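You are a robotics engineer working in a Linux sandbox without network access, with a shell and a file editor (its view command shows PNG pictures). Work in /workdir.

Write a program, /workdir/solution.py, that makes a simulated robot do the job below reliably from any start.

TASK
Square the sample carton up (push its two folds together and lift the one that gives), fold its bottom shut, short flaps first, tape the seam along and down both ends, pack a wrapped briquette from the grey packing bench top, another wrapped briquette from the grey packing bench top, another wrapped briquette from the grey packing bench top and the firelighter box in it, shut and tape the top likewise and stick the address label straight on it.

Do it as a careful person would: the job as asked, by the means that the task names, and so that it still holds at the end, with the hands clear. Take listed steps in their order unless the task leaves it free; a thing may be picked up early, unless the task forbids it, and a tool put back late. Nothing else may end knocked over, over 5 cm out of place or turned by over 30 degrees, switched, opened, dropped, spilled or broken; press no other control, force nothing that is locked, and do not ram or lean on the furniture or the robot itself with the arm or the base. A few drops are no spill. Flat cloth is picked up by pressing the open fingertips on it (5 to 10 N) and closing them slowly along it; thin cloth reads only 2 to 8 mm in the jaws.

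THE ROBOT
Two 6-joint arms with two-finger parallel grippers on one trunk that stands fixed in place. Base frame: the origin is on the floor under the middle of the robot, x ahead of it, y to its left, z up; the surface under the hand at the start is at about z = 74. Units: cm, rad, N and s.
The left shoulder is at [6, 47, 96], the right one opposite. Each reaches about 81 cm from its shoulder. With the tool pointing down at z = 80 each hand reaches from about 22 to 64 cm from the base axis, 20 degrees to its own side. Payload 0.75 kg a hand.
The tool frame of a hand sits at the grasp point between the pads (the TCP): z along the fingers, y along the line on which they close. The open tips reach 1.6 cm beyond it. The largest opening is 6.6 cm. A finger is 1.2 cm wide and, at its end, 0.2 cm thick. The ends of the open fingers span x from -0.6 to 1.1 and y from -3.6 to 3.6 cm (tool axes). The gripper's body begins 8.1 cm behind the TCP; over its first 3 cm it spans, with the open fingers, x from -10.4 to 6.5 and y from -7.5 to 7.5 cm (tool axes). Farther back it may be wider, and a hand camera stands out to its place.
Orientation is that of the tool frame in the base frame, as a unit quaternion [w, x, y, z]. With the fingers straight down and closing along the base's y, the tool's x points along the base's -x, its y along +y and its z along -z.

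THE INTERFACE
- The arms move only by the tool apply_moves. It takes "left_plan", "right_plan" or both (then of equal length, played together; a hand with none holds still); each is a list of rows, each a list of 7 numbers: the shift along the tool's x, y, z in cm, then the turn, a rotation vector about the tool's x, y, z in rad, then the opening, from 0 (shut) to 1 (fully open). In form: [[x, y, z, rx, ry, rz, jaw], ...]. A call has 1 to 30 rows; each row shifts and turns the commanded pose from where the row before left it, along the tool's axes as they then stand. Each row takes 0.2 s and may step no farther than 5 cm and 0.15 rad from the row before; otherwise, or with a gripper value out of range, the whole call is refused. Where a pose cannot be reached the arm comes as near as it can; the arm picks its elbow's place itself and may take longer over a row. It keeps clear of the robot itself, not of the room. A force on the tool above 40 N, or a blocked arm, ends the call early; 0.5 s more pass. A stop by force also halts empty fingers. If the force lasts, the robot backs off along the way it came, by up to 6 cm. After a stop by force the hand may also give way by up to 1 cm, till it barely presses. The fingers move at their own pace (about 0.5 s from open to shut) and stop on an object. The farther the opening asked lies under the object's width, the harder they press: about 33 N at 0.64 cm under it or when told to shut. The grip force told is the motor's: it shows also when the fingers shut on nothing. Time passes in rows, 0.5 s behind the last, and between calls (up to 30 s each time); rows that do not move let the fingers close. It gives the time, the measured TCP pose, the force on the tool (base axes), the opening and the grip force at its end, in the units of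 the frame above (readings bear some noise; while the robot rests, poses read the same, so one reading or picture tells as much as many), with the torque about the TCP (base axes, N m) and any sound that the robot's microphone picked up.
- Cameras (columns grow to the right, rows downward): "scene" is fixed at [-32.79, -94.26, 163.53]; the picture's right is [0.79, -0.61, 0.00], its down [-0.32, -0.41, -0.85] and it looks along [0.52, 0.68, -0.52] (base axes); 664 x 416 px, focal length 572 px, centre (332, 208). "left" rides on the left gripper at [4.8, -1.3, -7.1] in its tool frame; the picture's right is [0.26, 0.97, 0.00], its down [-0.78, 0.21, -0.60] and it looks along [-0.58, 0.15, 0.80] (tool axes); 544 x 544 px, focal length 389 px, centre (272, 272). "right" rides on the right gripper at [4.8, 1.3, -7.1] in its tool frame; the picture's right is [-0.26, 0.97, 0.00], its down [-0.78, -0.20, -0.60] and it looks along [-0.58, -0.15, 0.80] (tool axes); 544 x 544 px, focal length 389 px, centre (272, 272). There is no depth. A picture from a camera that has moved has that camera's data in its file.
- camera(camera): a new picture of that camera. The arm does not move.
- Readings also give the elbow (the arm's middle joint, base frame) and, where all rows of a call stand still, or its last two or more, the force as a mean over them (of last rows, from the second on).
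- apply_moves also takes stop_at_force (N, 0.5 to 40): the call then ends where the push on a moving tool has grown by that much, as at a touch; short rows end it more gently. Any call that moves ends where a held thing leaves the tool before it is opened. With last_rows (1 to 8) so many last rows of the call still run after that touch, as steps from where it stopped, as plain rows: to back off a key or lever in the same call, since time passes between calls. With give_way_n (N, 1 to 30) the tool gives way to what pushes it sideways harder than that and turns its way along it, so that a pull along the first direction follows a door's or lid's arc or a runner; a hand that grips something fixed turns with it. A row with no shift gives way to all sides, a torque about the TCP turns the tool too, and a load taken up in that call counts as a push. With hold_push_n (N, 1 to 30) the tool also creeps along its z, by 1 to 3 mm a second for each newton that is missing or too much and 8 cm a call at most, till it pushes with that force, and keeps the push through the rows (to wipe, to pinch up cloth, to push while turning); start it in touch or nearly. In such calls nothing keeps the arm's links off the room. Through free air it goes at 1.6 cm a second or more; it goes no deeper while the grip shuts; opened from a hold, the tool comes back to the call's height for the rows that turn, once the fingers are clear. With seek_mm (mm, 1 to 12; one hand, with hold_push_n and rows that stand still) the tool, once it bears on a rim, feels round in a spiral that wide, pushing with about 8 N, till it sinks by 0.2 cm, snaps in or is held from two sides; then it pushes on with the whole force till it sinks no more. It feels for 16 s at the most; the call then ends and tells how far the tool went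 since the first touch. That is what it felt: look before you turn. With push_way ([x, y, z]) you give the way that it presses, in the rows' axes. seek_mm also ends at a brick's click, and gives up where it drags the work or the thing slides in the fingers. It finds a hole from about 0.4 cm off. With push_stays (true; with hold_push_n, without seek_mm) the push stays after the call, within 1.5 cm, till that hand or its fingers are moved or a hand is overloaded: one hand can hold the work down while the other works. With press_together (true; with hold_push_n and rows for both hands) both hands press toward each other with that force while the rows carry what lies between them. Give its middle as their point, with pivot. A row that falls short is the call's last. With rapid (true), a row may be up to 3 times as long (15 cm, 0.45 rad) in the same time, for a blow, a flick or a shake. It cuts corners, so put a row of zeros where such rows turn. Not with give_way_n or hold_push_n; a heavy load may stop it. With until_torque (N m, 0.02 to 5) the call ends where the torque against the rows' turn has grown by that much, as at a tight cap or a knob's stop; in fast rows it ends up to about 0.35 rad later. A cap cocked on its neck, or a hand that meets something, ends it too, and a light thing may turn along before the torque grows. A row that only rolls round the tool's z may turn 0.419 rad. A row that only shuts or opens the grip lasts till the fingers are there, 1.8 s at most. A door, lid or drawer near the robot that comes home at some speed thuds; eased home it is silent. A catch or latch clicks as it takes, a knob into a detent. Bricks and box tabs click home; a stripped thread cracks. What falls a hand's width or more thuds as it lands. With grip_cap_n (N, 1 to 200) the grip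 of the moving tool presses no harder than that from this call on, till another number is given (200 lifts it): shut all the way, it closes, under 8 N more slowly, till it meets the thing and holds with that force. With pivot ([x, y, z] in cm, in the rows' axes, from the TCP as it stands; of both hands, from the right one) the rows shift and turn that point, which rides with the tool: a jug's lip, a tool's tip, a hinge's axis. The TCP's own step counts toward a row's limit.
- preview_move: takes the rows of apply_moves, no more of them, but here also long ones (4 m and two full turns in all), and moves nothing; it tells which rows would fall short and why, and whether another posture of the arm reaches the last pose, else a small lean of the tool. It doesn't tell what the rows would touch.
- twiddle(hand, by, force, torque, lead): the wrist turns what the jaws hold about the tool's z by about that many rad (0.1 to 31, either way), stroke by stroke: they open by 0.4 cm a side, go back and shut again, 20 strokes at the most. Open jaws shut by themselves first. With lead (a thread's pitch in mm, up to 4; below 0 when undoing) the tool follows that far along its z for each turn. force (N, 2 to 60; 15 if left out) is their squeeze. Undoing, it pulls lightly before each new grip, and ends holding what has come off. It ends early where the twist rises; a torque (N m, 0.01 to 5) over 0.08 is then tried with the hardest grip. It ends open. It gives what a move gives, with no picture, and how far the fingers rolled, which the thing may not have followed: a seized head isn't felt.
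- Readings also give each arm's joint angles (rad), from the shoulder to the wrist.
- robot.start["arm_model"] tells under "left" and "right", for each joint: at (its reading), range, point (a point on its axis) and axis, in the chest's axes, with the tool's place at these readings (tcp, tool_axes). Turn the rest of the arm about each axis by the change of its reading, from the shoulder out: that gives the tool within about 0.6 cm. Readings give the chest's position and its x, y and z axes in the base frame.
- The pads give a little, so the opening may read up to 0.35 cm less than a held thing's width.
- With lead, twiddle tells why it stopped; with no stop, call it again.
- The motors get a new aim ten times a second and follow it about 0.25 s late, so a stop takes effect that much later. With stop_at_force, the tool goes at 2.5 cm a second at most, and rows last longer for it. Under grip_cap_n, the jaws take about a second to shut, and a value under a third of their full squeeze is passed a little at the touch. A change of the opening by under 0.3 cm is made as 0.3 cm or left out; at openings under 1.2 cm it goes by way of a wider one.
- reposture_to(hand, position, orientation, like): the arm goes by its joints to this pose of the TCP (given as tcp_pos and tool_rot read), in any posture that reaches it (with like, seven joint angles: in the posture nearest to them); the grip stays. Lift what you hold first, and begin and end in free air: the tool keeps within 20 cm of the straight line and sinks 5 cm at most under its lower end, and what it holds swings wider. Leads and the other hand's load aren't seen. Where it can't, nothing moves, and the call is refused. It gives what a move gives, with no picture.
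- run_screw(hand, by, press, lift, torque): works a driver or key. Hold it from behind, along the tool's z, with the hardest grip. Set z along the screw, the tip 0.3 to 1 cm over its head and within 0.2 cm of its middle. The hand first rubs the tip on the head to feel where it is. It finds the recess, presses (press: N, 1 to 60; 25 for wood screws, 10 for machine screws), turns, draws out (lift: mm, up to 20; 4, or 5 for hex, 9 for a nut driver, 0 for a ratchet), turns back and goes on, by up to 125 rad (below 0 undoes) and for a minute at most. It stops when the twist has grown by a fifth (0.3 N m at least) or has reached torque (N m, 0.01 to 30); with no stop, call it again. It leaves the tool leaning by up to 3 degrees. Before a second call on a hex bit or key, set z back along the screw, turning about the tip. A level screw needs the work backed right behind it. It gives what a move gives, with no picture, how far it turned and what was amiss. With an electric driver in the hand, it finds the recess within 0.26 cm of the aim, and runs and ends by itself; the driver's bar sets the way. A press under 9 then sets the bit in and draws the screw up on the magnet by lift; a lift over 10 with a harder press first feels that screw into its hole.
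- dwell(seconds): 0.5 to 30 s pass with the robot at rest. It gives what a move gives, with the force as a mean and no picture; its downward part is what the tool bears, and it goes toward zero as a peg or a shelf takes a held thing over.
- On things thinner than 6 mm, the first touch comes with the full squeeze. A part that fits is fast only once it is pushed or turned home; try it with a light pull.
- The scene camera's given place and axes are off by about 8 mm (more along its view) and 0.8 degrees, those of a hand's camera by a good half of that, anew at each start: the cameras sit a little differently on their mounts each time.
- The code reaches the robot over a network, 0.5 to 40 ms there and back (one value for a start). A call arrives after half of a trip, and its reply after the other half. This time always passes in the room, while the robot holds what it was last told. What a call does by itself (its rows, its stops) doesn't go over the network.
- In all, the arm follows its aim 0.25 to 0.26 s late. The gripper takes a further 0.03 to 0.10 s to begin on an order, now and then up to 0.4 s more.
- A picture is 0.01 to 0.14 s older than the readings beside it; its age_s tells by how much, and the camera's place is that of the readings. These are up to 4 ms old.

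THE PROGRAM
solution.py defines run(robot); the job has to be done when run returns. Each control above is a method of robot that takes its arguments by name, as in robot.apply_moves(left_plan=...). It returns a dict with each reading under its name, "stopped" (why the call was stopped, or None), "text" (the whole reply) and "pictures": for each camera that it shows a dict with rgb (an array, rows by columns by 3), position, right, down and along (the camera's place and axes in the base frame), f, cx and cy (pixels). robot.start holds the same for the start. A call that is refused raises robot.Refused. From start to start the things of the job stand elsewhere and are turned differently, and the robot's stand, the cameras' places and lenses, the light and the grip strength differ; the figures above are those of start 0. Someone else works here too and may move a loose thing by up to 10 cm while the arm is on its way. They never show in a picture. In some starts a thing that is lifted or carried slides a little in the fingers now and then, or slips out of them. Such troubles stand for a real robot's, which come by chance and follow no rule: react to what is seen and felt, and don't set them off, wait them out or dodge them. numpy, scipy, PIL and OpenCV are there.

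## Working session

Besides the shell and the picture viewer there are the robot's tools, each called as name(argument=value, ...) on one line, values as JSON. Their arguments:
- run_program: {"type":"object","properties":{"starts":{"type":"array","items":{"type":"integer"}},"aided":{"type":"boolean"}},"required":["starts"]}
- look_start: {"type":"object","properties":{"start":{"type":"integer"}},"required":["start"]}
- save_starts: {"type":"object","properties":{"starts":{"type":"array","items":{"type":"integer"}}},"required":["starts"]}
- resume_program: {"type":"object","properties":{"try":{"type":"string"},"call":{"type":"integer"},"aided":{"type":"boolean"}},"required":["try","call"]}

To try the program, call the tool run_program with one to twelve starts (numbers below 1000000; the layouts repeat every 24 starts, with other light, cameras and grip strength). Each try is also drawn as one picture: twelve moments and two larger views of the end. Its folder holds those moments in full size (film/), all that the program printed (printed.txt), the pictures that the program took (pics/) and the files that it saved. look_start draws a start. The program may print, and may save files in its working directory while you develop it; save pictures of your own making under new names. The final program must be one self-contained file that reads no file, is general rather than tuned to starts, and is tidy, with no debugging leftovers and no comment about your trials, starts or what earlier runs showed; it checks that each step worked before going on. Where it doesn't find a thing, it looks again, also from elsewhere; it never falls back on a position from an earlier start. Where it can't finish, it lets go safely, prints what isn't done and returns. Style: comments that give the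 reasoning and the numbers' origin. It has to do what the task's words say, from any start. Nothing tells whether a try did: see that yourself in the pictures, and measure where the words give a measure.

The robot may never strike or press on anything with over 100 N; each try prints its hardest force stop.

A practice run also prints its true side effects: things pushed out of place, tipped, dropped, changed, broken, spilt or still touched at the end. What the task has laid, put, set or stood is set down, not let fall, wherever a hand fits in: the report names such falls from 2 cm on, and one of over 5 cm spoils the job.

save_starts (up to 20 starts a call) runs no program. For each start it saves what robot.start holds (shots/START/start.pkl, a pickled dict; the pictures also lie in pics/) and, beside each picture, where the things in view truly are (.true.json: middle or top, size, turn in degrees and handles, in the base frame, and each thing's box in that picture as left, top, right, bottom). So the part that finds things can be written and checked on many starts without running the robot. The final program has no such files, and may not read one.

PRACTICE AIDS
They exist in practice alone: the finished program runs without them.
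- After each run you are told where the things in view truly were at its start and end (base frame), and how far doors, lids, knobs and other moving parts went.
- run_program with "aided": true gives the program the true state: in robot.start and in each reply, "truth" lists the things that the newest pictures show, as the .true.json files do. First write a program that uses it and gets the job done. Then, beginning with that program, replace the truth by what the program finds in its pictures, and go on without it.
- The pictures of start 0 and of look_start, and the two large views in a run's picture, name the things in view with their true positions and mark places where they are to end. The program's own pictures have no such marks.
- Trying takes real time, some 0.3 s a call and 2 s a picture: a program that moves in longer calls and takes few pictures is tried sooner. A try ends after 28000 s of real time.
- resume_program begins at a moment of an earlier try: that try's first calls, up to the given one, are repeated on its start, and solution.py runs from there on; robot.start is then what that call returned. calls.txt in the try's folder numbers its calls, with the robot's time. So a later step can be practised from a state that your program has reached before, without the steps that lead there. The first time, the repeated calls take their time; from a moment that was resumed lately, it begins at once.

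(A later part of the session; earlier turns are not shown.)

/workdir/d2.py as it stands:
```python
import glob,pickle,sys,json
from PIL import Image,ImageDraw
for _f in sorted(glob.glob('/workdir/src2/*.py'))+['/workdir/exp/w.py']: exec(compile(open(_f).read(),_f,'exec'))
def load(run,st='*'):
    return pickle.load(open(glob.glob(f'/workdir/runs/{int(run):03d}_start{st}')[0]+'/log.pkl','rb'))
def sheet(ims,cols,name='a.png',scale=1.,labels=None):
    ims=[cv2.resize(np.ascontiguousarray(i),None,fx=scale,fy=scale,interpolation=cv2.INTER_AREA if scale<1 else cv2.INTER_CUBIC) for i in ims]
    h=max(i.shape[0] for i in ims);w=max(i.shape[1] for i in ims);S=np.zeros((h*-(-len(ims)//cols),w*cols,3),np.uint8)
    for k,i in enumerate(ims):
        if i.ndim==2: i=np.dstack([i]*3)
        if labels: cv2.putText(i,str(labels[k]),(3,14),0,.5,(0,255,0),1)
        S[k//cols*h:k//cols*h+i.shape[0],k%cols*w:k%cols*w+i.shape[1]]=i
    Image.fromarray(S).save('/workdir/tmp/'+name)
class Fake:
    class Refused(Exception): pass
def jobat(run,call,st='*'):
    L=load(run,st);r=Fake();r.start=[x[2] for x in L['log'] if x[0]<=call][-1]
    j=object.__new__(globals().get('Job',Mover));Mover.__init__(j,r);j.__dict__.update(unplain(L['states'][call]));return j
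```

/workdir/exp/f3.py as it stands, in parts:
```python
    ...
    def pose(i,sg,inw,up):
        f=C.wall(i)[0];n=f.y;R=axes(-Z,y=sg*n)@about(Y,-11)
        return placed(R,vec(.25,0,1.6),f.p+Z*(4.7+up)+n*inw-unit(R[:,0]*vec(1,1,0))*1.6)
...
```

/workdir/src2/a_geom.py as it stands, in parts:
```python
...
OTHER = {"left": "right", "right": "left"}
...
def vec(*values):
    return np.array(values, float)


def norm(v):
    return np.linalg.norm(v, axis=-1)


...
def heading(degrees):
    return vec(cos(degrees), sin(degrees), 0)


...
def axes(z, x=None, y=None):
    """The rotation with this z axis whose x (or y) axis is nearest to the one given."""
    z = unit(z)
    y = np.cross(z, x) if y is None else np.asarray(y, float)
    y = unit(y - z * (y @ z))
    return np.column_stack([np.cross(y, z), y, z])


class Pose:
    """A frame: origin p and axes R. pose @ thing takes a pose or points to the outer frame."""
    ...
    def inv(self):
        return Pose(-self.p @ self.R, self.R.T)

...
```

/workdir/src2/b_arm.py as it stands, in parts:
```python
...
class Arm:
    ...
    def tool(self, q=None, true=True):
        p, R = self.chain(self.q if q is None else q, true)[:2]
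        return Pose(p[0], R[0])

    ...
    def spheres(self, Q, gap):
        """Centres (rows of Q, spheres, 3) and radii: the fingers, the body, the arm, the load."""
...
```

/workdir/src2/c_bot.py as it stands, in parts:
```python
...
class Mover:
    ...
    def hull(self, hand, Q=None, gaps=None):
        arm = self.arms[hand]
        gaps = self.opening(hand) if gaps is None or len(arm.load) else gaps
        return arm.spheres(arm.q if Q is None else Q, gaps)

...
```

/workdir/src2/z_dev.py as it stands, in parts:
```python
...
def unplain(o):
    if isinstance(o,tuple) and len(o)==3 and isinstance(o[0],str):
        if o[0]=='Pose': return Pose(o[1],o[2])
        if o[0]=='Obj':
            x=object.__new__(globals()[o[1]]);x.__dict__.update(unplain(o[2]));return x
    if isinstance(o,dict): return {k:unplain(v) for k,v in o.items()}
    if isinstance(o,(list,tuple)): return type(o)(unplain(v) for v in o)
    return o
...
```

run_program(starts=[24,25,26,27,28,30,31,33,39,44], aided=true)

```text
start 24: the program ran to its end; ended at 135 s after 70 calls; force stops 0; side effects: none; picture: runs/062_start24/film.png
truly, at the start (base frame, cm): sample carton middle [37.6, 44.9, 74.2], turned -61.0 degrees; wrapped briquette middle [32.6, -2.4, 75.9], turned -4.0 degrees; sample carton inside top [33.7, 42.7, 81.8], turned -61.0 degrees; wrapped briquette middle [33.3, 13.9, 75.9], turned -12.0 degrees; wrapped briquette middle [37.5, 5.4, 75.9], turned -2.0 degrees; firelighter box middle [48.7, -9.0, 75.5], turned 163.0 degrees; address label middle [54.8, 13.0, 81.5], turned -128.0 degrees; ash pan middle [49.7, -48.0, 75.8], turned -90.0 degrees; sample carton left wall middle [35.9, 47.9, 74.8], turned to 2.0 degrees (shut 90.0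, open 0.0); sample carton left bottom flap middle [28.5, 43.8, 74.8], turned to 0.0 degrees (shut 90.0, open 0.0); stove frame middle [60.3, -66.0, 81.5], turned -90.0 degrees; sample carton left top flap middle [43.4, 52.1, 74.8], turned to 0.0 degrees (shut 90.0, open 0.0); sample carton front bottom flap middle [29.9, 40.6, 74.2], turned to 0.0 degrees (shut 90.0, open 0.0); sample carton front top flap middle [45.4, 49.2, 74.2], turned to 0.0 degrees (shut 90.0, open 0.0); grate middle [49.0, -33.2, 74.8], turned 0.0 degrees; narrow clay tile middle [61.9, -35.5, 79.0], turned -90.0 degrees
truly, at the end (base frame, cm): wrapped briquette middle [32.6, -2.4, 75.9], turned -4.0 degrees; sample carton inside top [33.7, 42.7, 81.8], turned -61.0 degrees; wrapped briquette middle [33.3, 13.9, 75.9], turned -12.0 degrees; wrapped briquette middle [37.5, 5.4, 75.9], turned -2.0 degrees; firelighter box middle [48.7, -9.0, 75.5], turned 163.0 degrees; address label middle [54.8, 13.0, 81.5], turned -128.0 degrees; sample carton left wall middle [35.9, 47.9, 74.8], turned to 2.0 degrees (shut 90.0, open 0.0); sample carton left top flap middle [43.4, 52.1, 74.8], turned to 0.0 degrees (shut 90.0, open 0.0); sample carton left bottom flap middle [28.5, 43.8, 74.8], turned to 0.0 degrees (shut 90.0, open 0.0); sample carton front top flap middle [45.4, 49.2, 74.2], turned to 0.0 degrees (shut 90.0, open 0.0); sample carton front bottom flap middle [29.9, 40.6, 74.2], turned to 0.0 degrees (shut 90.0, open 0.0); ash pan middle [49.7, -48.0, 75.8], turned -90.0 degrees; grate middle [49.0, -33.2, 74.8], turned 0.0 degrees; red tape gun middle [47.0, 72.0, 76.9], turned 21.0 degrees; sample carton back wall middle [44.9, 31.8, 75.1], turned to 178.0 degrees (shut 90.0, open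 0.0); narrow clay tile middle [61.9, -35.5, 79.0], turned -90.0 degrees
truly, parts that move: sample carton left wall turns from 90 (shut) to 0 (open) degrees: 2 at the start, 2 to 2 on the way, 2 at the end; sample carton left bottom flap turns from 90 (shut) to 0 (open) degrees: 0 at the start, 0 to 0 on the way, 0 at the end; sample carton left top flap turns from 90 (shut) to 0 (open) degrees: 0 at the start, 0 to 0 on the way, 0 at the end; sample carton front bottom flap turns from 90 (shut) to 0 (open) degrees: 0 at the start, 0 to 0 on the way, 0 at the end; sample carton front top flap turns from 90 (shut) to 0 (open) degrees: 0 at the start, 0 to 0 on the way, 0 at the end; sample carton back bottom flap turns from 90 (shut) to 0 (open) degrees: 0 at the start, 0 to 0 on the way, 0 at the end; sample carton back wall turns from 90 (shut) to 0 (open) degrees: 178 at the start, 178 to 178 on the way, 178 at the end; sample carton back top flap turns from 90 (shut) to 0 (open) degrees: 0 at the start, 0 to 0 on the way, 0 at the end
left 116 right 17

start 25: the program ran to its end; ended at 136 s after 73 calls; force stops 0; side effects: none; picture: runs/062_start25/film.png
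truly, at the start (base frame, cm): wrapped briquette middle [33.4, -3.9, 75.9], turned 9.0 degrees; sample carton inside top [35.1, 31.1, 81.8], turned -129.0 degrees; wrapped briquette middle [26.4, -24.0, 75.9], turned -24.0 degrees; wrapped briquette middle [28.3, -13.4, 75.9], turned 15.0 degrees; firelighter box middle [46.8, -29.1, 75.5], turned -163.0 degrees; address label middle [46.7, -6.7, 81.5], turned -77.0 degrees; sample carton left wall middle [40.7, 31.1, 74.8], turned to 2.0 degrees (shut 90.0, open 0.0); sample carton left top flap middle [47.4, 25.8, 74.8], turned to 0.0 degrees (shut 90.0, open 0.0); sample carton front top flap middle [45.5, 22.8, 74.2], turned to 0.0 degrees (shut 90.0, open 0.0); sample carton left bottom flap middle [34.1, 36.4, 74.8], turned to 0.0 degrees (shut 90.0, open 0.0); sample carton front bottom flap middle [31.6, 33.9, 74.2], turned to 0.0 degrees (shut 90.0, open 0.0); sample carton back wall middle [29.2, 16.6, 75.1], turned to 178.0 degrees (shut 90.0, open 0.0); sample carton back top flap middle [36.1, 11.1, 75.1], turned to 0.0 degrees (shut 90.0, open 0.0); carton leaflet middle [70.9, 18.2, 87.3], turned -94.0 degrees; sample carton back bottom flap middle [22.2, 22.2, 75.1], turned to 0.0 degrees (shut 90.0, open 0.0); sample carton right top flap middle [33.6, 8.6, 74.4], turned to -0.0 degrees (shut 90.0, open 0.0)
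truly, at the end (base frame, cm): sample carton middle [38.6, 28.3, 74.2], turned -129.0 degrees; wrapped briquette middle [33.4, -3.9, 75.9], turned 9.0 degrees; sample carton inside top [35.1, 31.1, 81.8], turned -129.0 degrees; wrapped briquette middle [26.4, -24.0, 75.9], turned -24.0 degrees; wrapped briquette middle [28.3, -13.4, 75.9], turned 15.0 degrees; firelighter box middle [46.8, -29.1, 75.5], turned -163.0 degrees; address label middle [46.7, -6.7, 81.5], turned -77.0 degrees; red tape gun middle [46.6, 55.1, 76.9], turned 30.0 degrees; grate middle [39.0, -53.2, 74.8], turned 0.0 degrees; narrow clay tile middle [51.9, -55.5, 79.0], turned -90.0 degrees; sample carton left bottom flap middle [34.1, 36.4, 74.8], turned to 0.0 degrees (shut 90.0, open 0.0); narrow clay tile middle [55.3, -55.5, 79.0], turned -90.0 degrees; sample carton front bottom flap middle [31.6, 33.9, 74.2], turned to 0.0 degrees (shut 90.0, open 0.0); wide clay tile middle [58.7, -55.5, 79.0], turned -90.0 degrees; sample carton left wall middle [40.7, 31.1, 74.8], turned to 2.0 degrees (shut 90.0, open 0.0); ash pan middle [39.7, -68.0, 75.8], turned -90.0 degrees
truly, parts that move: sample carton left wall turns from 90 (shut) to 0 (open) degrees: 2 at the start, 2 to 2 on the way, 2 at the end; sample carton left top flap turns from 90 (shut) to 0 (open) degrees: 0 at the start, 0 to 0 on the way, 0 at the end; sample carton front top flap turns from 90 (shut) to 0 (open) degrees: 0 at the start, 0 to 0 on the way, 0 at the end; sample carton left bottom flap turns from 90 (shut) to 0 (open) degrees: 0 at the start, 0 to 0 on the way, 0 at the end; sample carton front bottom flap turns from 90 (shut) to 0 (open) degrees: 0 at the start, 0 to 0 on the way, 0 at the end; sample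 carton back wall turns from 90 (shut) to 0 (open) degrees: 178 at the start, 178 to 178 on the way, 178 at the end; sample carton back top flap turns from 90 (shut) to 0 (open) degrees: 0 at the start, 0 to 0 on the way, 0 at the end; sample carton back bottom flap turns from 90 (shut) to 0 (open) degrees: 0 at the start, 0 to 0 on the way, 0 at the end
left 137 right 41

start 26: the program ran to its end; ended at 137 s after 72 calls; force stops 0; side effects: none; picture: runs/062_start26/film.png
truly, at the start (base frame, cm): wrapped briquette middle [34.4, -29.9, 75.9], turned -69.0 degrees; sample carton inside top [38.1, 24.9, 81.8], turned -125.0 degrees; wrapped briquette middle [27.1, -6.3, 75.9], turned -9.0 degrees; wrapped briquette middle [29.2, -13.7, 75.9], turned 6.0 degrees; firelighter box middle [48.7, -27.7, 75.5], turned -171.0 degrees; address label middle [44.1, -13.2, 81.5], turned -82.0 degrees; sample carton left wall middle [43.8, 25.2, 74.8], turned to 2.0 degrees (shut 90.0, open 0.0); sample carton left bottom flap middle [36.8, 30.1, 74.8], turned to 0.0 degrees (shut 90.0, open 0.0); sample carton left top flap middle [50.7, 20.4, 74.8], turned to 0.0 degrees (shut 90.0, open 0.0); sample carton front bottom flap middle [34.5, 27.5, 74.2], turned to 0.0 degrees (shut 90.0, open 0.0); sample carton front top flap middle [49.0, 17.3, 74.2], turned to 0.0 degrees (shut 90.0, open 0.0); sample carton back wall middle [33.2, 10.1, 75.1], turned to 178.0 degrees (shut 90.0, open 0.0); sample carton back bottom flap middle [25.9, 15.2, 75.1], turned to 0.0 degrees (shut 90.0, open 0.0); sample carton back top flap middle [40.4, 5.0, 75.1], turned to 0.0 degrees (shut 90.0, open 0.0); sample carton right wall middle [31.1, 7.2, 74.4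], turned to 2.0 degrees (shut 90.0, open 0.0); sample carton right top flap middle [38.1, 2.3, 74.4], turned to -0.0 degrees (shut 90.0, open 0.0)
truly, at the end (base frame, cm): wrapped briquette middle [34.4, -29.9, 75.9], turned -69.0 degrees; sample carton inside top [38.1, 24.9, 81.8], turned -125.0 degrees; wrapped briquette middle [27.1, -6.3, 75.9], turned -9.0 degrees; wrapped briquette middle [29.2, -13.7, 75.9], turned 6.0 degrees; firelighter box middle [48.7, -27.7, 75.5], turned -171.0 degrees; address label middle [44.1, -13.2, 81.5], turned -82.0 degrees; red tape gun middle [45.0, 55.2, 76.9], turned 31.0 degrees; grate middle [39.0, -53.2, 74.8], turned 0.0 degrees; narrow clay tile middle [51.9, -55.5, 79.0], turned -90.0 degrees; narrow clay tile middle [55.3, -55.5, 79.0], turned -90.0 degrees; sample carton left bottom flap middle [36.8, 30.1, 74.8], turned to 0.0 degrees (shut 90.0, open 0.0); wide clay tile middle [58.7, -55.5, 79.0], turned -90.0 degrees; ash pan middle [39.8, -68.0, 75.8], turned -90.0 degrees; slotted block middle [57.0, -55.5, 75.3], turned -90.0 degrees; sample carton front bottom flap middle [34.5, 27.5, 74.2], turned to 0.0 degrees (shut 90.0, open 0.0); wide clay tile middle [62.1, -55.5, 79.0], turned -90.0 degrees
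truly, parts that move: sample carton left wall turns from 90 (shut) to 0 (open) degrees: 2 at the start, 2 to 2 on the way, 2 at the end; sample carton left bottom flap turns from 90 (shut) to 0 (open) degrees: 0 at the start, 0 to 0 on the way, 0 at the end; sample carton left top flap turns from 90 (shut) to 0 (open) degrees: 0 at the start, 0 to 0 on the way, 0 at the end; sample carton front bottom flap turns from 90 (shut) to 0 (open) degrees: 0 at the start, 0 to 0 on the way, 0 at the end; sample carton front top flap turns from 90 (shut) to 0 (open) degrees: 0 at the start, 0 to 0 on the way, 0 at the end; sample carton back wall turns from 90 (shut) to 0 (open) degrees: 178 at the start, 178 to 178 on the way, 178 at the end; sample carton back bottom flap turns from 90 (shut) to 0 (open) degrees: 0 at the start, 0 to 0 on the way, 0 at the end; sample carton back top flap turns from 90 (shut) to 0 (open) degrees: 0 at the start, 0 to 0 on the way, 0 at the end
left 126 right 61

start 27: the program ran to its end; ended at 126 s after 69 calls; force stops 0; side effects: none; picture: runs/062_start27/film.png
truly, at the start (base frame, cm): wrapped briquette middle [29.9, -13.8, 75.9], turned -15.0 degrees; sample carton inside top [34.6, 29.6, 81.8], turned -78.0 degrees; wrapped briquette middle [27.6, -25.0, 75.9], turned -136.0 degrees; wrapped briquette middle [26.5, -3.2, 75.9], turned -23.0 degrees; firelighter box middle [40.0, -24.5, 75.5], turned -141.0 degrees; address label middle [47.0, -10.4, 81.5], turned -53.0 degrees; sample carton front bottom flap middle [30.3, 28.6, 74.2], turned to 0.0 degrees (shut 90.0, open 0.0); sample carton back bottom flap middle [33.5, 14.0, 75.1], turned to 0.0 degrees (shut 90.0, open 0.0); sample carton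 left bottom flap middle [29.9, 32.1, 74.8], turned to 0.0 degrees (shut 90.0, open 0.0); sample carton back wall middle [42.2, 15.9, 75.1], turned to 178.0 degrees (shut 90.0, open 0.0); sample carton left wall middle [38.2, 34.0, 74.8], turned to 2.0 degrees (shut 90.0, open 0.0); sample carton right bottom flap middle [34.6, 10.6, 74.4], turned to -0.0 degrees (shut 90.0, open 0.0); sample carton front top flap middle [47.6, 32.5, 74.2], turned to 0.0 degrees (shut 90.0, open 0.0); sample carton left top flap middle [46.5, 35.8, 74.8], turned to 0.0 degrees (shut 90.0, open 0.0); sample carton back top flap middle [50.8, 17.8, 75.1], turned to 0.0 degrees (shut 90.0, open 0.0); label feeder middle [49.1, -8.8, 77.7], turned -53.0 degrees
truly, at the end (base frame, cm): wrapped briquette middle [29.9, -13.8, 75.9], turned -15.0 degrees; sample carton inside top [34.6, 29.6, 81.8], turned -78.0 degrees; wrapped briquette middle [27.6, -25.0, 75.9], turned -136.0 degrees; wrapped briquette middle [26.5, -3.2, 75.9], turned -23.0 degrees; firelighter box middle [40.0, -24.5, 75.5], turned -141.0 degrees; address label middle [47.0, -10.4, 81.5], turned -53.0 degrees; red tape gun middle [38.7, 53.1, 76.9], turned 11.0 degrees; grate middle [39.0, -53.2, 74.8], turned 0.0 degrees; narrow clay tile middle [51.9, -55.5, 79.0], turned -90.0 degrees; narrow clay tile middle [55.3, -55.5, 79.0], turned -90.0 degrees; sample carton left wall middle [38.2, 34.0, 74.8], turned to 2.0 degrees (shut 90.0, open 0.0); sample carton left bottom flap middle [29.9, 32.1, 74.8], turned to 0.0 degrees (shut 90.0, open 0.0); sample carton left top flap middle [46.5, 35.8, 74.8], turned to 0.0 degrees (shut 90.0, open 0.0); wide clay tile middle [58.7, -55.5, 79.0], turned -90.0 degrees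; ash pan middle [39.7, -68.0, 75.8], turned -90.0 degrees; sample carton front bottom flap middle [30.3, 28.6, 74.2], turned to 0.0 degrees (shut 90.0, open 0.0)
truly, parts that move: sample carton front bottom flap turns from 90 (shut) to 0 (open) degrees: 0 at the start, 0 to 0 on the way, 0 at the end; sample carton back bottom flap turns from 90 (shut) to 0 (open) degrees: 0 at the start, 0 to 0 on the way, 0 at the end; sample carton left bottom flap turns from 90 (shut) to 0 (open) degrees: 0 at the start, 0 to 0 on the way, 0 at the end; sample carton back wall turns from 90 (shut) to 0 (open) degrees: 178 at the start, 178 to 178 on the way, 178 at the end; sample carton left wall turns from 90 (shut) to 0 (open) degrees: 2 at the start, 2 to 2 on the way, 2 at the end; sample carton right bottom flap turns from 90 (shut) to 0 (open) degrees: -0 at the start, -0 to -0 on the way, -0 at the end; sample carton front top flap turns from 90 (shut) to 0 (open) degrees: 0 at the start, 0 to 0 on the way, 0 at the end; sample carton left top flap turns from 90 (shut) to 0 (open) degrees: 0 at the start, 0 to 0 on the way, 0 at the end
left 136 right 40

start 28: the program ran to its end; ended at 132 s after 70 calls; force stops 0; side effects: none; picture: runs/062_start28/film.png
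truly, at the start (base frame, cm): wrapped briquette middle [30.6, -28.8, 75.9], turned -1.0 degrees; sample carton inside top [36.2, 27.3, 81.8], turned -119.0 degrees; wrapped briquette middle [30.7, -13.9, 75.9], turned -124.0 degrees; wrapped briquette middle [28.6, -36.3, 75.9], turned 19.0 degrees; firelighter box middle [53.0, -23.4, 75.5], turned -9.0 degrees; address label middle [44.7, -10.5, 81.5], turned -96.0 degrees; sample carton back wall middle [32.7, 12.0, 75.1], turned to 178.0 degrees (shut 90.0, open 0.0); sample carton back top flap middle [40.4, 7.7, 75.1], turned to 0.0 degrees (shut 90.0, open 0.0); sample carton back bottom flap middle [25.0, 16.4, 75.1], turned to 0.0 degrees (shut 90.0, open 0.0); sample carton right top flap middle [38.4, 4.8, 74.4], turned to -0.0 degrees (shut 90.0, open 0.0); label feeder middle [47.3, -10.8, 77.7], turned -96.0 degrees; sample carton front top flap middle [47.8, 20.7, 74.2], turned to 0.0 degrees (shut 90.0, open 0.0); sample carton left wall middle [41.8, 28.1, 74.8], turned to 2.0 degrees (shut 90.0, open 0.0); sample carton front bottom flap middle [32.3, 29.4, 74.2], turned to 0.0 degrees (shut 90.0, open 0.0); sample carton left top flap middle [49.2, 24.0, 74.8], turned to 0.0 degrees (shut 90.0, open 0.0); sample carton left bottom flap middle [34.4, 32.3, 74.8], turned to 0.0 degrees (shut 90.0, open 0.0)
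truly, at the end (base frame, cm): sample carton middle [40.1, 25.1, 74.2], turned -119.0 degrees; wrapped briquette middle [30.6, -28.8, 75.9], turned -1.0 degrees; sample carton inside top [36.2, 27.3, 81.8], turned -119.0 degrees; wrapped briquette middle [30.7, -13.9, 75.9], turned -124.0 degrees; wrapped briquette middle [28.6, -36.3, 75.9], turned 19.0 degrees; firelighter box middle [53.0, -23.4, 75.5], turned -9.0 degrees; address label middle [44.7, -10.5, 81.5], turned -96.0 degrees; red tape gun middle [34.9, 51.9, 76.9], turned 11.0 degrees; grate middle [39.0, -58.2, 74.8], turned 0.0 degrees; narrow clay tile middle [51.9, -60.5, 79.0], turned -90.0 degrees; sample carton left bottom flap middle [34.4, 32.3, 74.8], turned to 0.0 degrees (shut 90.0, open 0.0); narrow clay tile middle [55.3, -60.5, 79.0], turned -90.0 degrees; sample carton front bottom flap middle [32.3, 29.4, 74.2], turned to 0.0 degrees (shut 90.0, open 0.0); sample carton left wall middle [41.8, 28.1, 74.8], turned to 2.0 degrees (shut 90.0, open 0.0); wide clay tile middle [58.7, -60.5, 79.0], turned -90.0 degrees; slotted block middle [57.0, -60.5, 75.3], turned -90.0 degrees
truly, parts that move: sample carton back wall turns from 90 (shut) to 0 (open) degrees: 178 at the start, 178 to 178 on the way, 178 at the end; sample carton back top flap turns from 90 (shut) to 0 (open) degrees: 0 at the start, 0 to 0 on the way, 0 at the end; sample carton back bottom flap turns from 90 (shut) to 0 (open) degrees: 0 at the start, 0 to 0 on the way, 0 at the end; sample carton right top flap turns from 90 (shut) to 0 (open) degrees: -0 at the start, -0 to -0 on the way, -0 at the end; sample carton front top flap turns from 90 (shut) to 0 (open) degrees: 0 at the start, 0 to 0 on the way, 0 at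 the end; sample carton left wall turns from 90 (shut) to 0 (open) degrees: 2 at the start, 2 to 2 on the way, 2 at the end; sample carton front bottom flap turns from 90 (shut) to 0 (open) degrees: 0 at the start, 0 to 0 on the way, 0 at the end; sample carton left top flap turns from 90 (shut) to 0 (open) degrees: 0 at the start, 0 to 0 on the way, 0 at the end
left 134 right 64

start 30: the program ran to its end; ended at 141 s after 72 calls; force stops 0; side effects: none; picture: runs/062_start30/film.png
truly, at the start (base frame, cm): wrapped briquette middle [26.7, -7.5, 75.9], turned -23.0 degrees; sample carton inside top [24.1, 17.2, 81.8], turned -53.0 degrees; wrapped briquette middle [34.6, -29.3, 75.9], turned 175.0 degrees; wrapped briquette middle [26.5, -17.8, 75.9], turned 23.0 degrees; firelighter box middle [37.7, -38.4, 75.5], turned 110.0 degrees; address label middle [46.8, -18.2, 81.5], turned -103.0 degrees; sample carton back wall middle [36.6, 7.8, 75.1], turned to 178.0 degrees (shut 90.0, open 0.0); sample carton back bottom flap middle [29.5, 2.5, 75.1], turned to 0.0 degrees (shut 90.0, open 0.0); sample carton back top flap middle [43.8, 13.1, 75.1], turned to 0.0 degrees (shut 90.0, open 0.0); label feeder middle [49.4, -18.8, 77.7], turned -103.0 degrees; sample carton front bottom flap middle [20.6, 14.6, 74.2], turned to 0.0 degrees (shut 90.0, open 0.0); sample carton left wall middle [25.6, 22.7, 74.8], turned to 2.0 degrees (shut 90.0, open 0.0); sample carton front top flap middle [34.8, 25.2, 74.2], turned to 0.0 degrees (shut 90.0, open 0.0); sample carton left bottom flap middle [18.8, 17.6, 74.8], turned to 0.0 degrees (shut 90.0, open 0.0); sample carton left top flap middle [32.4, 27.8, 74.8], turned to 0.0 degrees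 (shut 90.0, open 0.0); carton leaflet middle [70.9, 3.4, 87.3], turned -91.0 degrees
truly, at the end (base frame, cm): wrapped briquette middle [26.7, -7.5, 75.9], turned -23.0 degrees; sample carton inside top [24.1, 17.2, 81.8], turned -53.0 degrees; wrapped briquette middle [34.6, -29.3, 75.9], turned 175.0 degrees; wrapped briquette middle [26.5, -17.8, 75.9], turned 23.0 degrees; firelighter box middle [37.7, -38.4, 75.5], turned 110.0 degrees; address label middle [46.8, -18.2, 81.5], turned -103.0 degrees; red tape gun middle [41.3, 45.0, 76.9], turned 21.0 degrees; grate middle [39.0, -63.2, 74.8], turned 0.0 degrees; narrow clay tile middle [51.9, -65.5, 79.0], turned -90.0 degrees; label feeder middle [49.4, -18.8, 77.7], turned -103.0 degrees; sample carton left top flap middle [32.4, 27.8, 74.8], turned to 0.0 degrees (shut 90.0, open 0.0); narrow clay tile middle [55.3, -65.5, 79.0], turned -90.0 degrees; sample carton front top flap middle [34.8, 25.2, 74.2], turned to 0.0 degrees (shut 90.0, open 0.0); wide clay tile middle [58.7, -65.5, 79.0], turned -90.0 degrees
truly, parts that move: sample carton back wall turns from 90 (shut) to 0 (open) degrees: 178 at the start, 178 to 178 on the way, 178 at the end; sample carton back bottom flap turns from 90 (shut) to 0 (open) degrees: 0 at the start, 0 to 0 on the way, 0 at the end; sample carton back top flap turns from 90 (shut) to 0 (open) degrees: 0 at the start, 0 to 0 on the way, 0 at the end; sample carton front bottom flap turns from 90 (shut) to 0 (open) degrees: 0 at the start, 0 to 0 on the way, 0 at the end; sample carton left wall turns from 90 (shut) to 0 (open) degrees: 2 at the start, 2 to 2 on the way, 2 at the end; sample carton front top flap turns from 90 (shut) to 0 (open) degrees: 0 at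 the start, 0 to 0 on the way, 0 at the end; sample carton left bottom flap turns from 90 (shut) to 0 (open) degrees: 0 at the start, 0 to 0 on the way, 0 at the end; sample carton left top flap turns from 90 (shut) to 0 (open) degrees: 0 at the start, 0 to 0 on the way, 0 at the end
left 117 right 70

start 31: the program ran to its end; ended at 115 s after 68 calls; force stops 0; side effects: none; picture: runs/062_start31/film.png
truly, at the start (base frame, cm): sample carton middle [52.1, 40.1, 74.2], turned -73.0 degrees; wrapped briquette middle [33.7, 16.0, 75.9], turned -38.0 degrees; sample carton inside top [47.8, 38.8, 81.8], turned -73.0 degrees; wrapped briquette middle [34.0, 6.7, 75.9], turned 5.0 degrees; wrapped briquette middle [41.8, -4.4, 75.9], turned -4.0 degrees; firelighter box middle [40.1, -15.7, 75.5], turned 70.0 degrees; address label middle [55.2, 7.3, 81.5], turned -76.0 degrees; sample carton left bottom flap middle [42.9, 41.0, 74.8], turned to 0.0 degrees (shut 90.0, open 0.0); sample carton front bottom flap middle [43.6, 37.5, 74.2], turned to 0.0 degrees (shut 90.0, open 0.0); sample carton back bottom flap middle [47.8, 23.1, 75.1], turned to 0.0 degrees (shut 90.0, open 0.0); sample carton left wall middle [51.1, 43.4, 74.8], turned to 2.0 degrees (shut 90.0, open 0.0); sample carton right bottom flap middle [49.2, 19.9, 74.4], turned to -0.0 degrees (shut 90.0, open 0.0); sample carton back wall middle [56.3, 25.7, 75.1], turned to 178.0 degrees (shut 90.0, open 0.0); sample carton left top flap middle [59.2, 45.8, 74.8], turned to 0.0 degrees (shut 90.0, open 0.0); sample carton front top flap middle [60.6, 42.6, 74.2], turned to 0.0 degrees (shut 90.0, open 0.0); sample carton back top flap middle [64.9, 28.2, 75.1], turned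 to 0.0 degrees (shut 90.0, open 0.0)
truly, at the end (base frame, cm): sample carton middle [52.1, 40.1, 74.2], turned -73.0 degrees; wrapped briquette middle [33.7, 16.0, 75.9], turned -38.0 degrees; sample carton inside top [47.8, 38.8, 81.8], turned -73.0 degrees; wrapped briquette middle [34.0, 6.7, 75.9], turned 5.0 degrees; wrapped briquette middle [41.8, -4.4, 75.9], turned -4.0 degrees; firelighter box middle [40.1, -15.7, 75.5], turned 70.0 degrees; address label middle [55.2, 7.3, 81.5], turned -76.0 degrees; sample carton left bottom flap middle [42.9, 41.0, 74.8], turned to 0.0 degrees (shut 90.0, open 0.0); ash pan middle [49.7, -48.0, 75.8], turned -90.0 degrees; grate middle [49.0, -33.2, 74.8], turned 0.0 degrees; sample carton front bottom flap middle [43.6, 37.5, 74.2], turned to 0.0 degrees (shut 90.0, open 0.0); sample carton left wall middle [51.1, 43.4, 74.8], turned to 2.0 degrees (shut 90.0, open 0.0); narrow clay tile middle [61.9, -35.5, 79.0], turned -90.0 degrees; red tape gun middle [53.6, 73.2, 76.9], turned 9.0 degrees; sample carton left top flap middle [59.2, 45.8, 74.8], turned to 0.0 degrees (shut 90.0, open 0.0); narrow clay tile middle [65.3, -35.5, 79.0], turned -90.0 degrees
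truly, parts that move: sample carton left bottom flap turns from 90 (shut) to 0 (open) degrees: 0 at the start, 0 to 0 on the way, 0 at the end; sample carton front bottom flap turns from 90 (shut) to 0 (open) degrees: 0 at the start, 0 to 0 on the way, 0 at the end; sample carton back bottom flap turns from 90 (shut) to 0 (open) degrees: 0 at the start, 0 to 0 on the way, 0 at the end; sample carton left wall turns from 90 (shut) to 0 (open) degrees: 2 at the start, 2 to 2 on the way, 2 at the end; sample carton right bottom flap turns from 90 (shut) to 0 (open) degrees: -0 at the start, -0 to -0 on the way, -0 at the end; sample carton back wall turns from 90 (shut) to 0 (open) degrees: 178 at the start, 178 to 178 on the way, 178 at the end; sample carton left top flap turns from 90 (shut) to 0 (open) degrees: 0 at the start, 0 to 0 on the way, 0 at the end; sample carton front top flap turns from 90 (shut) to 0 (open) degrees: 0 at the start, 0 to 0 on the way, 0 at the end
left 143 right 10

start 33: the program ran to its end; ended at 137 s after 71 calls; force stops 0; side effects: none; picture: runs/062_start33/film.png
truly, at the start (base frame, cm): wrapped briquette middle [28.2, -12.6, 75.9], turned 0.0 degrees; sample carton inside top [22.6, 30.9, 81.8], turned -71.0 degrees; wrapped briquette middle [28.1, -23.2, 75.9], turned 48.0 degrees; wrapped briquette middle [34.5, 1.2, 75.9], turned -118.0 degrees; firelighter box middle [53.9, -10.3, 75.5], turned 106.0 degrees; address label middle [45.7, 3.7, 81.5], turned -70.0 degrees; ash pan middle [39.7, -58.0, 75.8], turned -90.0 degrees; sample carton left top flap middle [33.7, 38.4, 74.8], turned to 0.0 degrees (shut 90.0, open 0.0); sample carton front top flap middle [35.2, 35.2, 74.2], turned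 to 0.0 degrees (shut 90.0, open 0.0); stove frame middle [50.3, -76.0, 81.5], turned -90.0 degrees; narrow clay tile middle [51.9, -45.5, 79.0], turned -90.0 degrees; sample carton left wall middle [25.6, 35.6, 74.8], turned to 2.0 degrees (shut 90.0, open 0.0); narrow clay tile middle [55.3, -45.5, 79.0], turned -90.0 degrees; grate middle [39.0, -43.2, 74.8], turned 0.0 degrees; sample carton back top flap middle [40.1, 21.1, 75.1], turned to 0.0 degrees (shut 90.0, open 0.0); carton leaflet middle [69.6, 38.6, 87.3], turned -93.0 degrees
truly, at the end (base frame, cm): wrapped briquette middle [28.2, -12.6, 75.9], turned 0.0 degrees; sample carton inside top [22.6, 30.9, 81.8], turned -71.0 degrees; wrapped briquette middle [28.1, -23.2, 75.9], turned 48.0 degrees; wrapped briquette middle [34.5, 1.2, 75.9], turned -118.0 degrees; firelighter box middle [53.9, -10.3, 75.5], turned 106.0 degrees; address label middle [45.7, 3.7, 81.5], turned -70.0 degrees; red tape gun middle [35.9, 65.0, 76.9], turned -9.0 degrees; grate middle [39.0, -43.2, 74.8], turned 0.0 degrees; narrow clay tile middle [51.9, -45.5, 79.0], turned -90.0 degrees; sample carton left top flap middle [33.7, 38.4, 74.8], turned to 0.0 degrees (shut 90.0, open 0.0); narrow clay tile middle [55.3, -45.5, 79.0], turned -90.0 degrees; ash pan middle [39.7, -58.0, 75.8], turned -90.0 degrees; sample carton left wall middle [25.6, 35.6, 74.8], turned to 2.0 degrees (shut 90.0, open 0.0); sample carton front top flap middle [35.2, 35.2, 74.2], turned to 0.0 degrees (shut 90.0, open 0.0); wide clay tile middle [58.7, -45.5, 79.0], turned -90.0 degrees; slotted block middle [57.0, -45.5, 75.3], turned -90.0 degrees
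truly, parts that move: sample carton left top flap turns from 90 (shut) to 0 (open) degrees: 0 at the start, 0 to 0 on the way, 0 at the end; sample carton front top flap turns from 90 (shut) to 0 (open) degrees: 0 at the start, 0 to 0 on the way, 0 at the end; sample carton left wall turns from 90 (shut) to 0 (open) degrees: 2 at the start, 2 to 2 on the way, 2 at the end; sample carton back top flap turns from 90 (shut) to 0 (open) degrees: 0 at the start, 0 to 0 on the way, 0 at the end; sample carton left bottom flap turns from 90 (shut) to 0 (open) degrees: 0 at the start, 0 to 0 on the way, 0 at the end; sample carton front bottom flap turns from 90 (shut) to 0 (open) degrees: 0 at the start, 0 to 0 on the way, 0 at the end; sample carton back wall turns from 90 (shut) to 0 (open) degrees: 178 at the start, 178 to 178 on the way, 178 at the end; sample carton back bottom flap turns from 90 (shut) to 0 (open) degrees: 0 at the start, 0 to 0 on the way, 0 at the end
left 122 right 33

start 39: the program ran to its end; ended at 127 s after 70 calls; force stops 0; side effects: none; picture: runs/062_start39/film.png
truly, at the start (base frame, cm): sample carton middle [34.5, 36.5, 74.2], turned -90.0 degrees; wrapped briquette middle [36.4, -0.7, 75.9], turned 89.0 degrees; sample carton inside top [30.0, 36.5, 81.8], turned -90.0 degrees; wrapped briquette middle [27.0, -3.9, 75.9], turned 2.0 degrees; wrapped briquette middle [33.4, -11.8, 75.9], turned 172.0 degrees; firelighter box middle [47.0, -18.7, 75.5], turned 122.0 degrees; address label middle [44.5, 0.5, 81.5], turned -90.0 degrees; sample carton left wall middle [34.5, 40.0, 74.8], turned to 2.0 degrees (shut 90.0, open 0.0); sample carton left top flap middle [43.0, 40.0, 74.8], turned to 0.0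 degrees (shut 90.0, open 0.0); sample carton front top flap middle [43.4, 36.5, 74.2], turned to 0.0 degrees (shut 90.0, open 0.0); label feeder middle [47.1, 0.5, 77.7], turned -90.0 degrees; sample carton back wall middle [34.5, 21.5, 75.1], turned to 178.0 degrees (shut 90.0, open 0.0); sample carton left bottom flap middle [26.0, 40.0, 74.8], turned to 0.0 degrees (shut 90.0, open 0.0); sample carton back top flap middle [43.4, 21.5, 75.1], turned to 0.0 degrees (shut 90.0, open 0.0); sample carton front bottom flap middle [25.6, 36.5, 74.2], turned to 0.0 degrees (shut 90.0, open 0.0); sample carton back bottom flap middle [25.6, 21.5, 75.1], turned to 0.0 degrees (shut 90.0, open 0.0)
truly, at the end (base frame, cm): sample carton middle [34.5, 36.5, 74.2], turned -90.0 degrees; wrapped briquette middle [36.4, -0.7, 75.9], turned 89.0 degrees; sample carton inside top [30.0, 36.5, 81.8], turned -90.0 degrees; wrapped briquette middle [27.0, -3.9, 75.9], turned 2.0 degrees; wrapped briquette middle [33.4, -11.8, 75.9], turned 172.0 degrees; firelighter box middle [47.0, -18.7, 75.5], turned 122.0 degrees; address label middle [44.5, 0.5, 81.5], turned -90.0 degrees; red tape gun middle [35.9, 61.9, 76.9], turned 10.0 degrees; grate middle [39.0, -43.2, 74.8], turned 0.0 degrees; narrow clay tile middle [51.9, -45.5, 79.0], turned -90.0 degrees; sample carton left wall middle [34.5, 40.0, 74.8], turned to 2.0 degrees (shut 90.0, open 0.0); sample carton left bottom flap middle [26.0, 40.0, 74.8], turned to 0.0 degrees (shut 90.0, open 0.0); narrow clay tile middle [55.3, -45.5, 79.0], turned -90.0 degrees; ash pan middle [39.8, -58.0, 75.8], turned -90.0 degrees; sample carton left top flap middle [43.0, 40.0, 74.8], turned to 0.0 degrees (shut 90.0, open 0.0); sample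 carton front bottom flap middle [25.6, 36.5, 74.2], turned to 0.0 degrees (shut 90.0, open 0.0)
truly, parts that move: sample carton left wall turns from 90 (shut) to 0 (open) degrees: 2 at the start, 2 to 2 on the way, 2 at the end; sample carton left top flap turns from 90 (shut) to 0 (open) degrees: 0 at the start, 0 to 0 on the way, 0 at the end; sample carton front top flap turns from 90 (shut) to 0 (open) degrees: 0 at the start, 0 to 0 on the way, 0 at the end; sample carton back wall turns from 90 (shut) to 0 (open) degrees: 178 at the start, 178 to 178 on the way, 178 at the end; sample carton left bottom flap turns from 90 (shut) to 0 (open) degrees: 0 at the start, 0 to 0 on the way, 0 at the end; sample carton back top flap turns from 90 (shut) to 0 (open) degrees: 0 at the start, 0 to 0 on the way, 0 at the end; sample carton front bottom flap turns from 90 (shut) to 0 (open) degrees: 0 at the start, 0 to 0 on the way, 0 at the end; sample carton back bottom flap turns from 90 (shut) to 0 (open) degrees: 0 at the start, 0 to 0 on the way, 0 at the end
left 131 right 32

start 44: the program ran to its end; ended at 140 s after 72 calls; force stops 0; side effects: none; picture: runs/062_start44/film.png
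truly, at the start (base frame, cm): wrapped briquette middle [27.4, -4.6, 75.9], turned -161.0 degrees; sample carton inside top [29.8, 31.0, 81.8], turned -116.0 degrees; wrapped briquette middle [33.8, -13.6, 75.9], turned -13.0 degrees; wrapped briquette middle [25.7, -22.3, 75.9], turned -3.0 degrees; firelighter box middle [49.6, -27.9, 75.5], turned 41.0 degrees; address label middle [47.4, -10.4, 81.5], turned -84.0 degrees; label feeder middle [50.0, -10.1, 77.7], turned -84.0 degrees; sample carton right top flap middle [33.3, 8.7, 74.4], turned to -0.0 degrees (shut 90.0, open 0.0); sample carton back top flap middle [35.2, 11.7, 75.1], turned to 0.0 degrees (shut 90.0, open 0.0); sample carton back wall middle [27.2, 15.6, 75.1], turned to 178.0 degrees (shut 90.0, open 0.0); sample carton front top flap middle [41.8, 25.2, 74.2], turned to 0.0 degrees (shut 90.0, open 0.0); sample carton left top flap middle [42.9, 28.5, 74.8], turned to 0.0 degrees (shut 90.0, open 0.0); sample carton left wall middle [35.3, 32.2, 74.8], turned to 2.0 degrees (shut 90.0, open 0.0); sample carton back bottom flap middle [19.2, 19.5, 75.1], turned to 0.0 degrees (shut 90.0, open 0.0); sample carton front bottom flap middle [25.8, 32.9, 74.2], turned to 0.0 degrees (shut 90.0, open 0.0); sample carton left bottom flap middle [27.7, 35.9, 74.8], turned to 0.0 degrees (shut 90.0, open 0.0)
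truly, at the end (base frame, cm): sample carton middle [33.8, 29.1, 74.2], turned -116.0 degrees; wrapped briquette middle [27.4, -4.6, 75.9], turned -161.0 degrees; sample carton inside top [29.8, 31.0, 81.8], turned -116.0 degrees; wrapped briquette middle [33.8, -13.6, 75.9], turned -13.0 degrees; wrapped briquette middle [25.7, -22.3, 75.9], turned -3.0 degrees; firelighter box middle [49.6, -27.9, 75.5], turned 41.0 degrees; address label middle [47.4, -10.4, 81.5], turned -84.0 degrees; red tape gun middle [45.8, 52.8, 76.9], turned 10.0 degrees; grate middle [39.0, -53.2, 74.8], turned 0.0 degrees; narrow clay tile middle [51.9, -55.5, 79.0], turned -90.0 degrees; sample carton left bottom flap middle [27.7, 35.9, 74.8], turned to 0.0 degrees (shut 90.0, open 0.0); narrow clay tile middle [55.3, -55.5, 79.0], turned -90.0 degrees; sample carton left wall middle [35.3, 32.2, 74.8], turned to 2.0 degrees (shut 90.0, open 0.0); sample carton front bottom flap middle [25.8, 32.9, 74.2], turned to 0.0 degrees (shut 90.0, open 0.0); wide clay tile middle [58.7, -55.5, 79.0], turned -90.0 degrees; ash pan middle [39.7, -68.0, 75.8], turned -90.0 degrees
truly, parts that move: sample carton right top flap turns from 90 (shut) to 0 (open) degrees: -0 at the start, -0 to -0 on the way, -0 at the end; sample carton back top flap turns from 90 (shut) to 0 (open) degrees: 0 at the start, 0 to 0 on the way, 0 at the end; sample carton back wall turns from 90 (shut) to 0 (open) degrees: 178 at the start, 178 to 178 on the way, 178 at the end; sample carton front top flap turns from 90 (shut) to 0 (open) degrees: 0 at the start, 0 to 0 on the way, 0 at the end; sample carton left top flap turns from 90 (shut) to 0 (open) degrees: 0 at the start, 0 to 0 on the way, 0 at the end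; sample carton left wall turns from 90 (shut) to 0 (open) degrees: 2 at the start, 2 to 2 on the way, 2 at the end; sample carton back bottom flap turns from 90 (shut) to 0 (open) degrees: 0 at the start, 0 to 0 on the way, 0 at the end; sample carton front bottom flap turns from 90 (shut) to 0 (open) degrees: 0 at the start, 0 to 0 on the way, 0 at the end
left 132 right 38
```

```bash
cd /workdir && cat > src2/e_view.py <<'EOF'


# ----------------------------------------------------------------------------------------------
# Pictures
# ----------------------------------------------------------------------------------------------

# Corners of a finger as its own camera sees it (tool frame, y outward from the pad).
FINGER_OUTLINE = vec((-.4, 0, 1.7), (.9, 0, 1.7), (.9, .3, 1.7), (3, 0, -4.3), (3, 3, -4.3),
                     (3, 4.5, -6), (-3, 4.5, -7), (-3, 0, -4.3), (-3, -.3, -7), (2.5, -.3, -7))


class View:
    """A picture from a hand's camera, with the part that the robot itself hides."""

    def __init__(self, picture, arm, q, gap, hull):
        self.arm, self.q, self.f = arm, q, picture["f"]
        self.centre = vec(picture["cx"], picture["cy"]) - .5
        self.rgb = cv2.GaussianBlur(picture["rgb"].astype(np.float32), (0, 0), .7)
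        self.place()
        hidden = np.zeros(self.rgb.shape[:2], np.uint8)
        for side in (1, -1):
            outline = arm.tool(q) @ ((FINGER_OUTLINE + gap / 2 * Y) * vec(1, side, 1))
            cv2.fillConvexPoly(hidden, cv2.convexHull(self.project(outline).astype(np.int32)), 1)
        for centre, radius in zip(hull[0][0], hull[1]):
            if (centre - self.pose.p) @ self.pose.z > radius + 1:
                rim = axes(centre - self.pose.p, x=self.pose.x) @ RING.T * (radius + .6)
                cv2.fillConvexPoly(hidden, self.project(centre + rim.T).astype(np.int32), 1)
        self.free = 1 - cv2.dilate(hidden, np.ones((15, 15), np.uint8))

    def place(self):
        self.pose = self.arm.tool(self.q) @ self.arm.camera

    def project(self, points):
        local = (points - self.pose.p) @ self.pose.R
        return self.centre + self.f * local[..., :2] / np.maximum(local[..., 2:], .05)


RING = np.array([heading(a) for a in range(0, 360, 30)])
EOF
cat >> d2.py <<'EOF'
def mkviews(run,st,j=None,sel=None):
    L=load(run,st);V=[]
    arms=j.arms if j else unplain(L['states'][max(L['states'])])['arms']
    for p in L['pics']:
        h=p['cam']
        if h=='scene' or (sel and not sel(p)): continue
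        r=p['read'];q=lambda h:np.delete(r[h+'_joint angles'],2);o=OTHER[h]
        if arms[h].camera is None: arms[h].camera=arms[h].tool(q(h),False).inv()@Pose(p['position'],axes(p['along'],x=p['right']))
        v=View(p,arms[h],q(h),r[h+'_finger_gap'],arms[o].spheres(q(o),r[o+'_finger_gap']));v.truth=p['truth'];v.n=p['n'];v.pic=p;V.append(v)
    return V
def masked(v):
    im=v.rgb.copy();im[cv2.morphologyEx(v.free,cv2.MORPH_GRADIENT,np.ones((3,3)))>0]=(0,255,0);return np.clip(im,0,255).astype(np.uint8)
EOF
cat > tmp/q.py <<'EOF'
from d2 import *
ims=[]
for st in(24,25,26,27,28,30,31,33,39,44):
    V=mkviews(62,st)
    print(st,max(norm(v.pose.p-v.pic['position']) for v in V).round(2),max(np.degrees(norm(v.pose.z-v.pic['along'])) for v in V).round(2))
    xs,ys=np.meshgrid(np.arange(80,10,-.3),np.arange(90,-70,-.3),indexing='ij');P=np.stack([xs,ys,xs*0+75],-1)
    A=np.zeros(P.shape);Wt=np.zeros(xs.shape)
    for v in V[:6]:
        u=v.project(P).astype(np.float32);w=cv2.remap(v.free,u,None,cv2.INTER_NEAREST)*(40/norm(P-v.pose.p))**30
        A+=cv2.remap(v.rgb,u,None,cv2.INTER_LINEAR)*w[...,None];Wt+=w
    ims.append((A/(Wt[...,None]+1e-30)).astype(np.uint8))
    if st==25: sheet([masked(v) for v in V],7,'b.png',.4)
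sheet(ims,3)
EOF
./py tmp/q.py
```

```text
24 0.09 0.2
25 0.15 0.23
26 0.15 0.21
27 0.16 0.21
28 0.15 0.18
30 0.16 0.19
31 0.16 0.23
33 0.16 0.13
39 0.11 0.28
44 0.12 0.24
```

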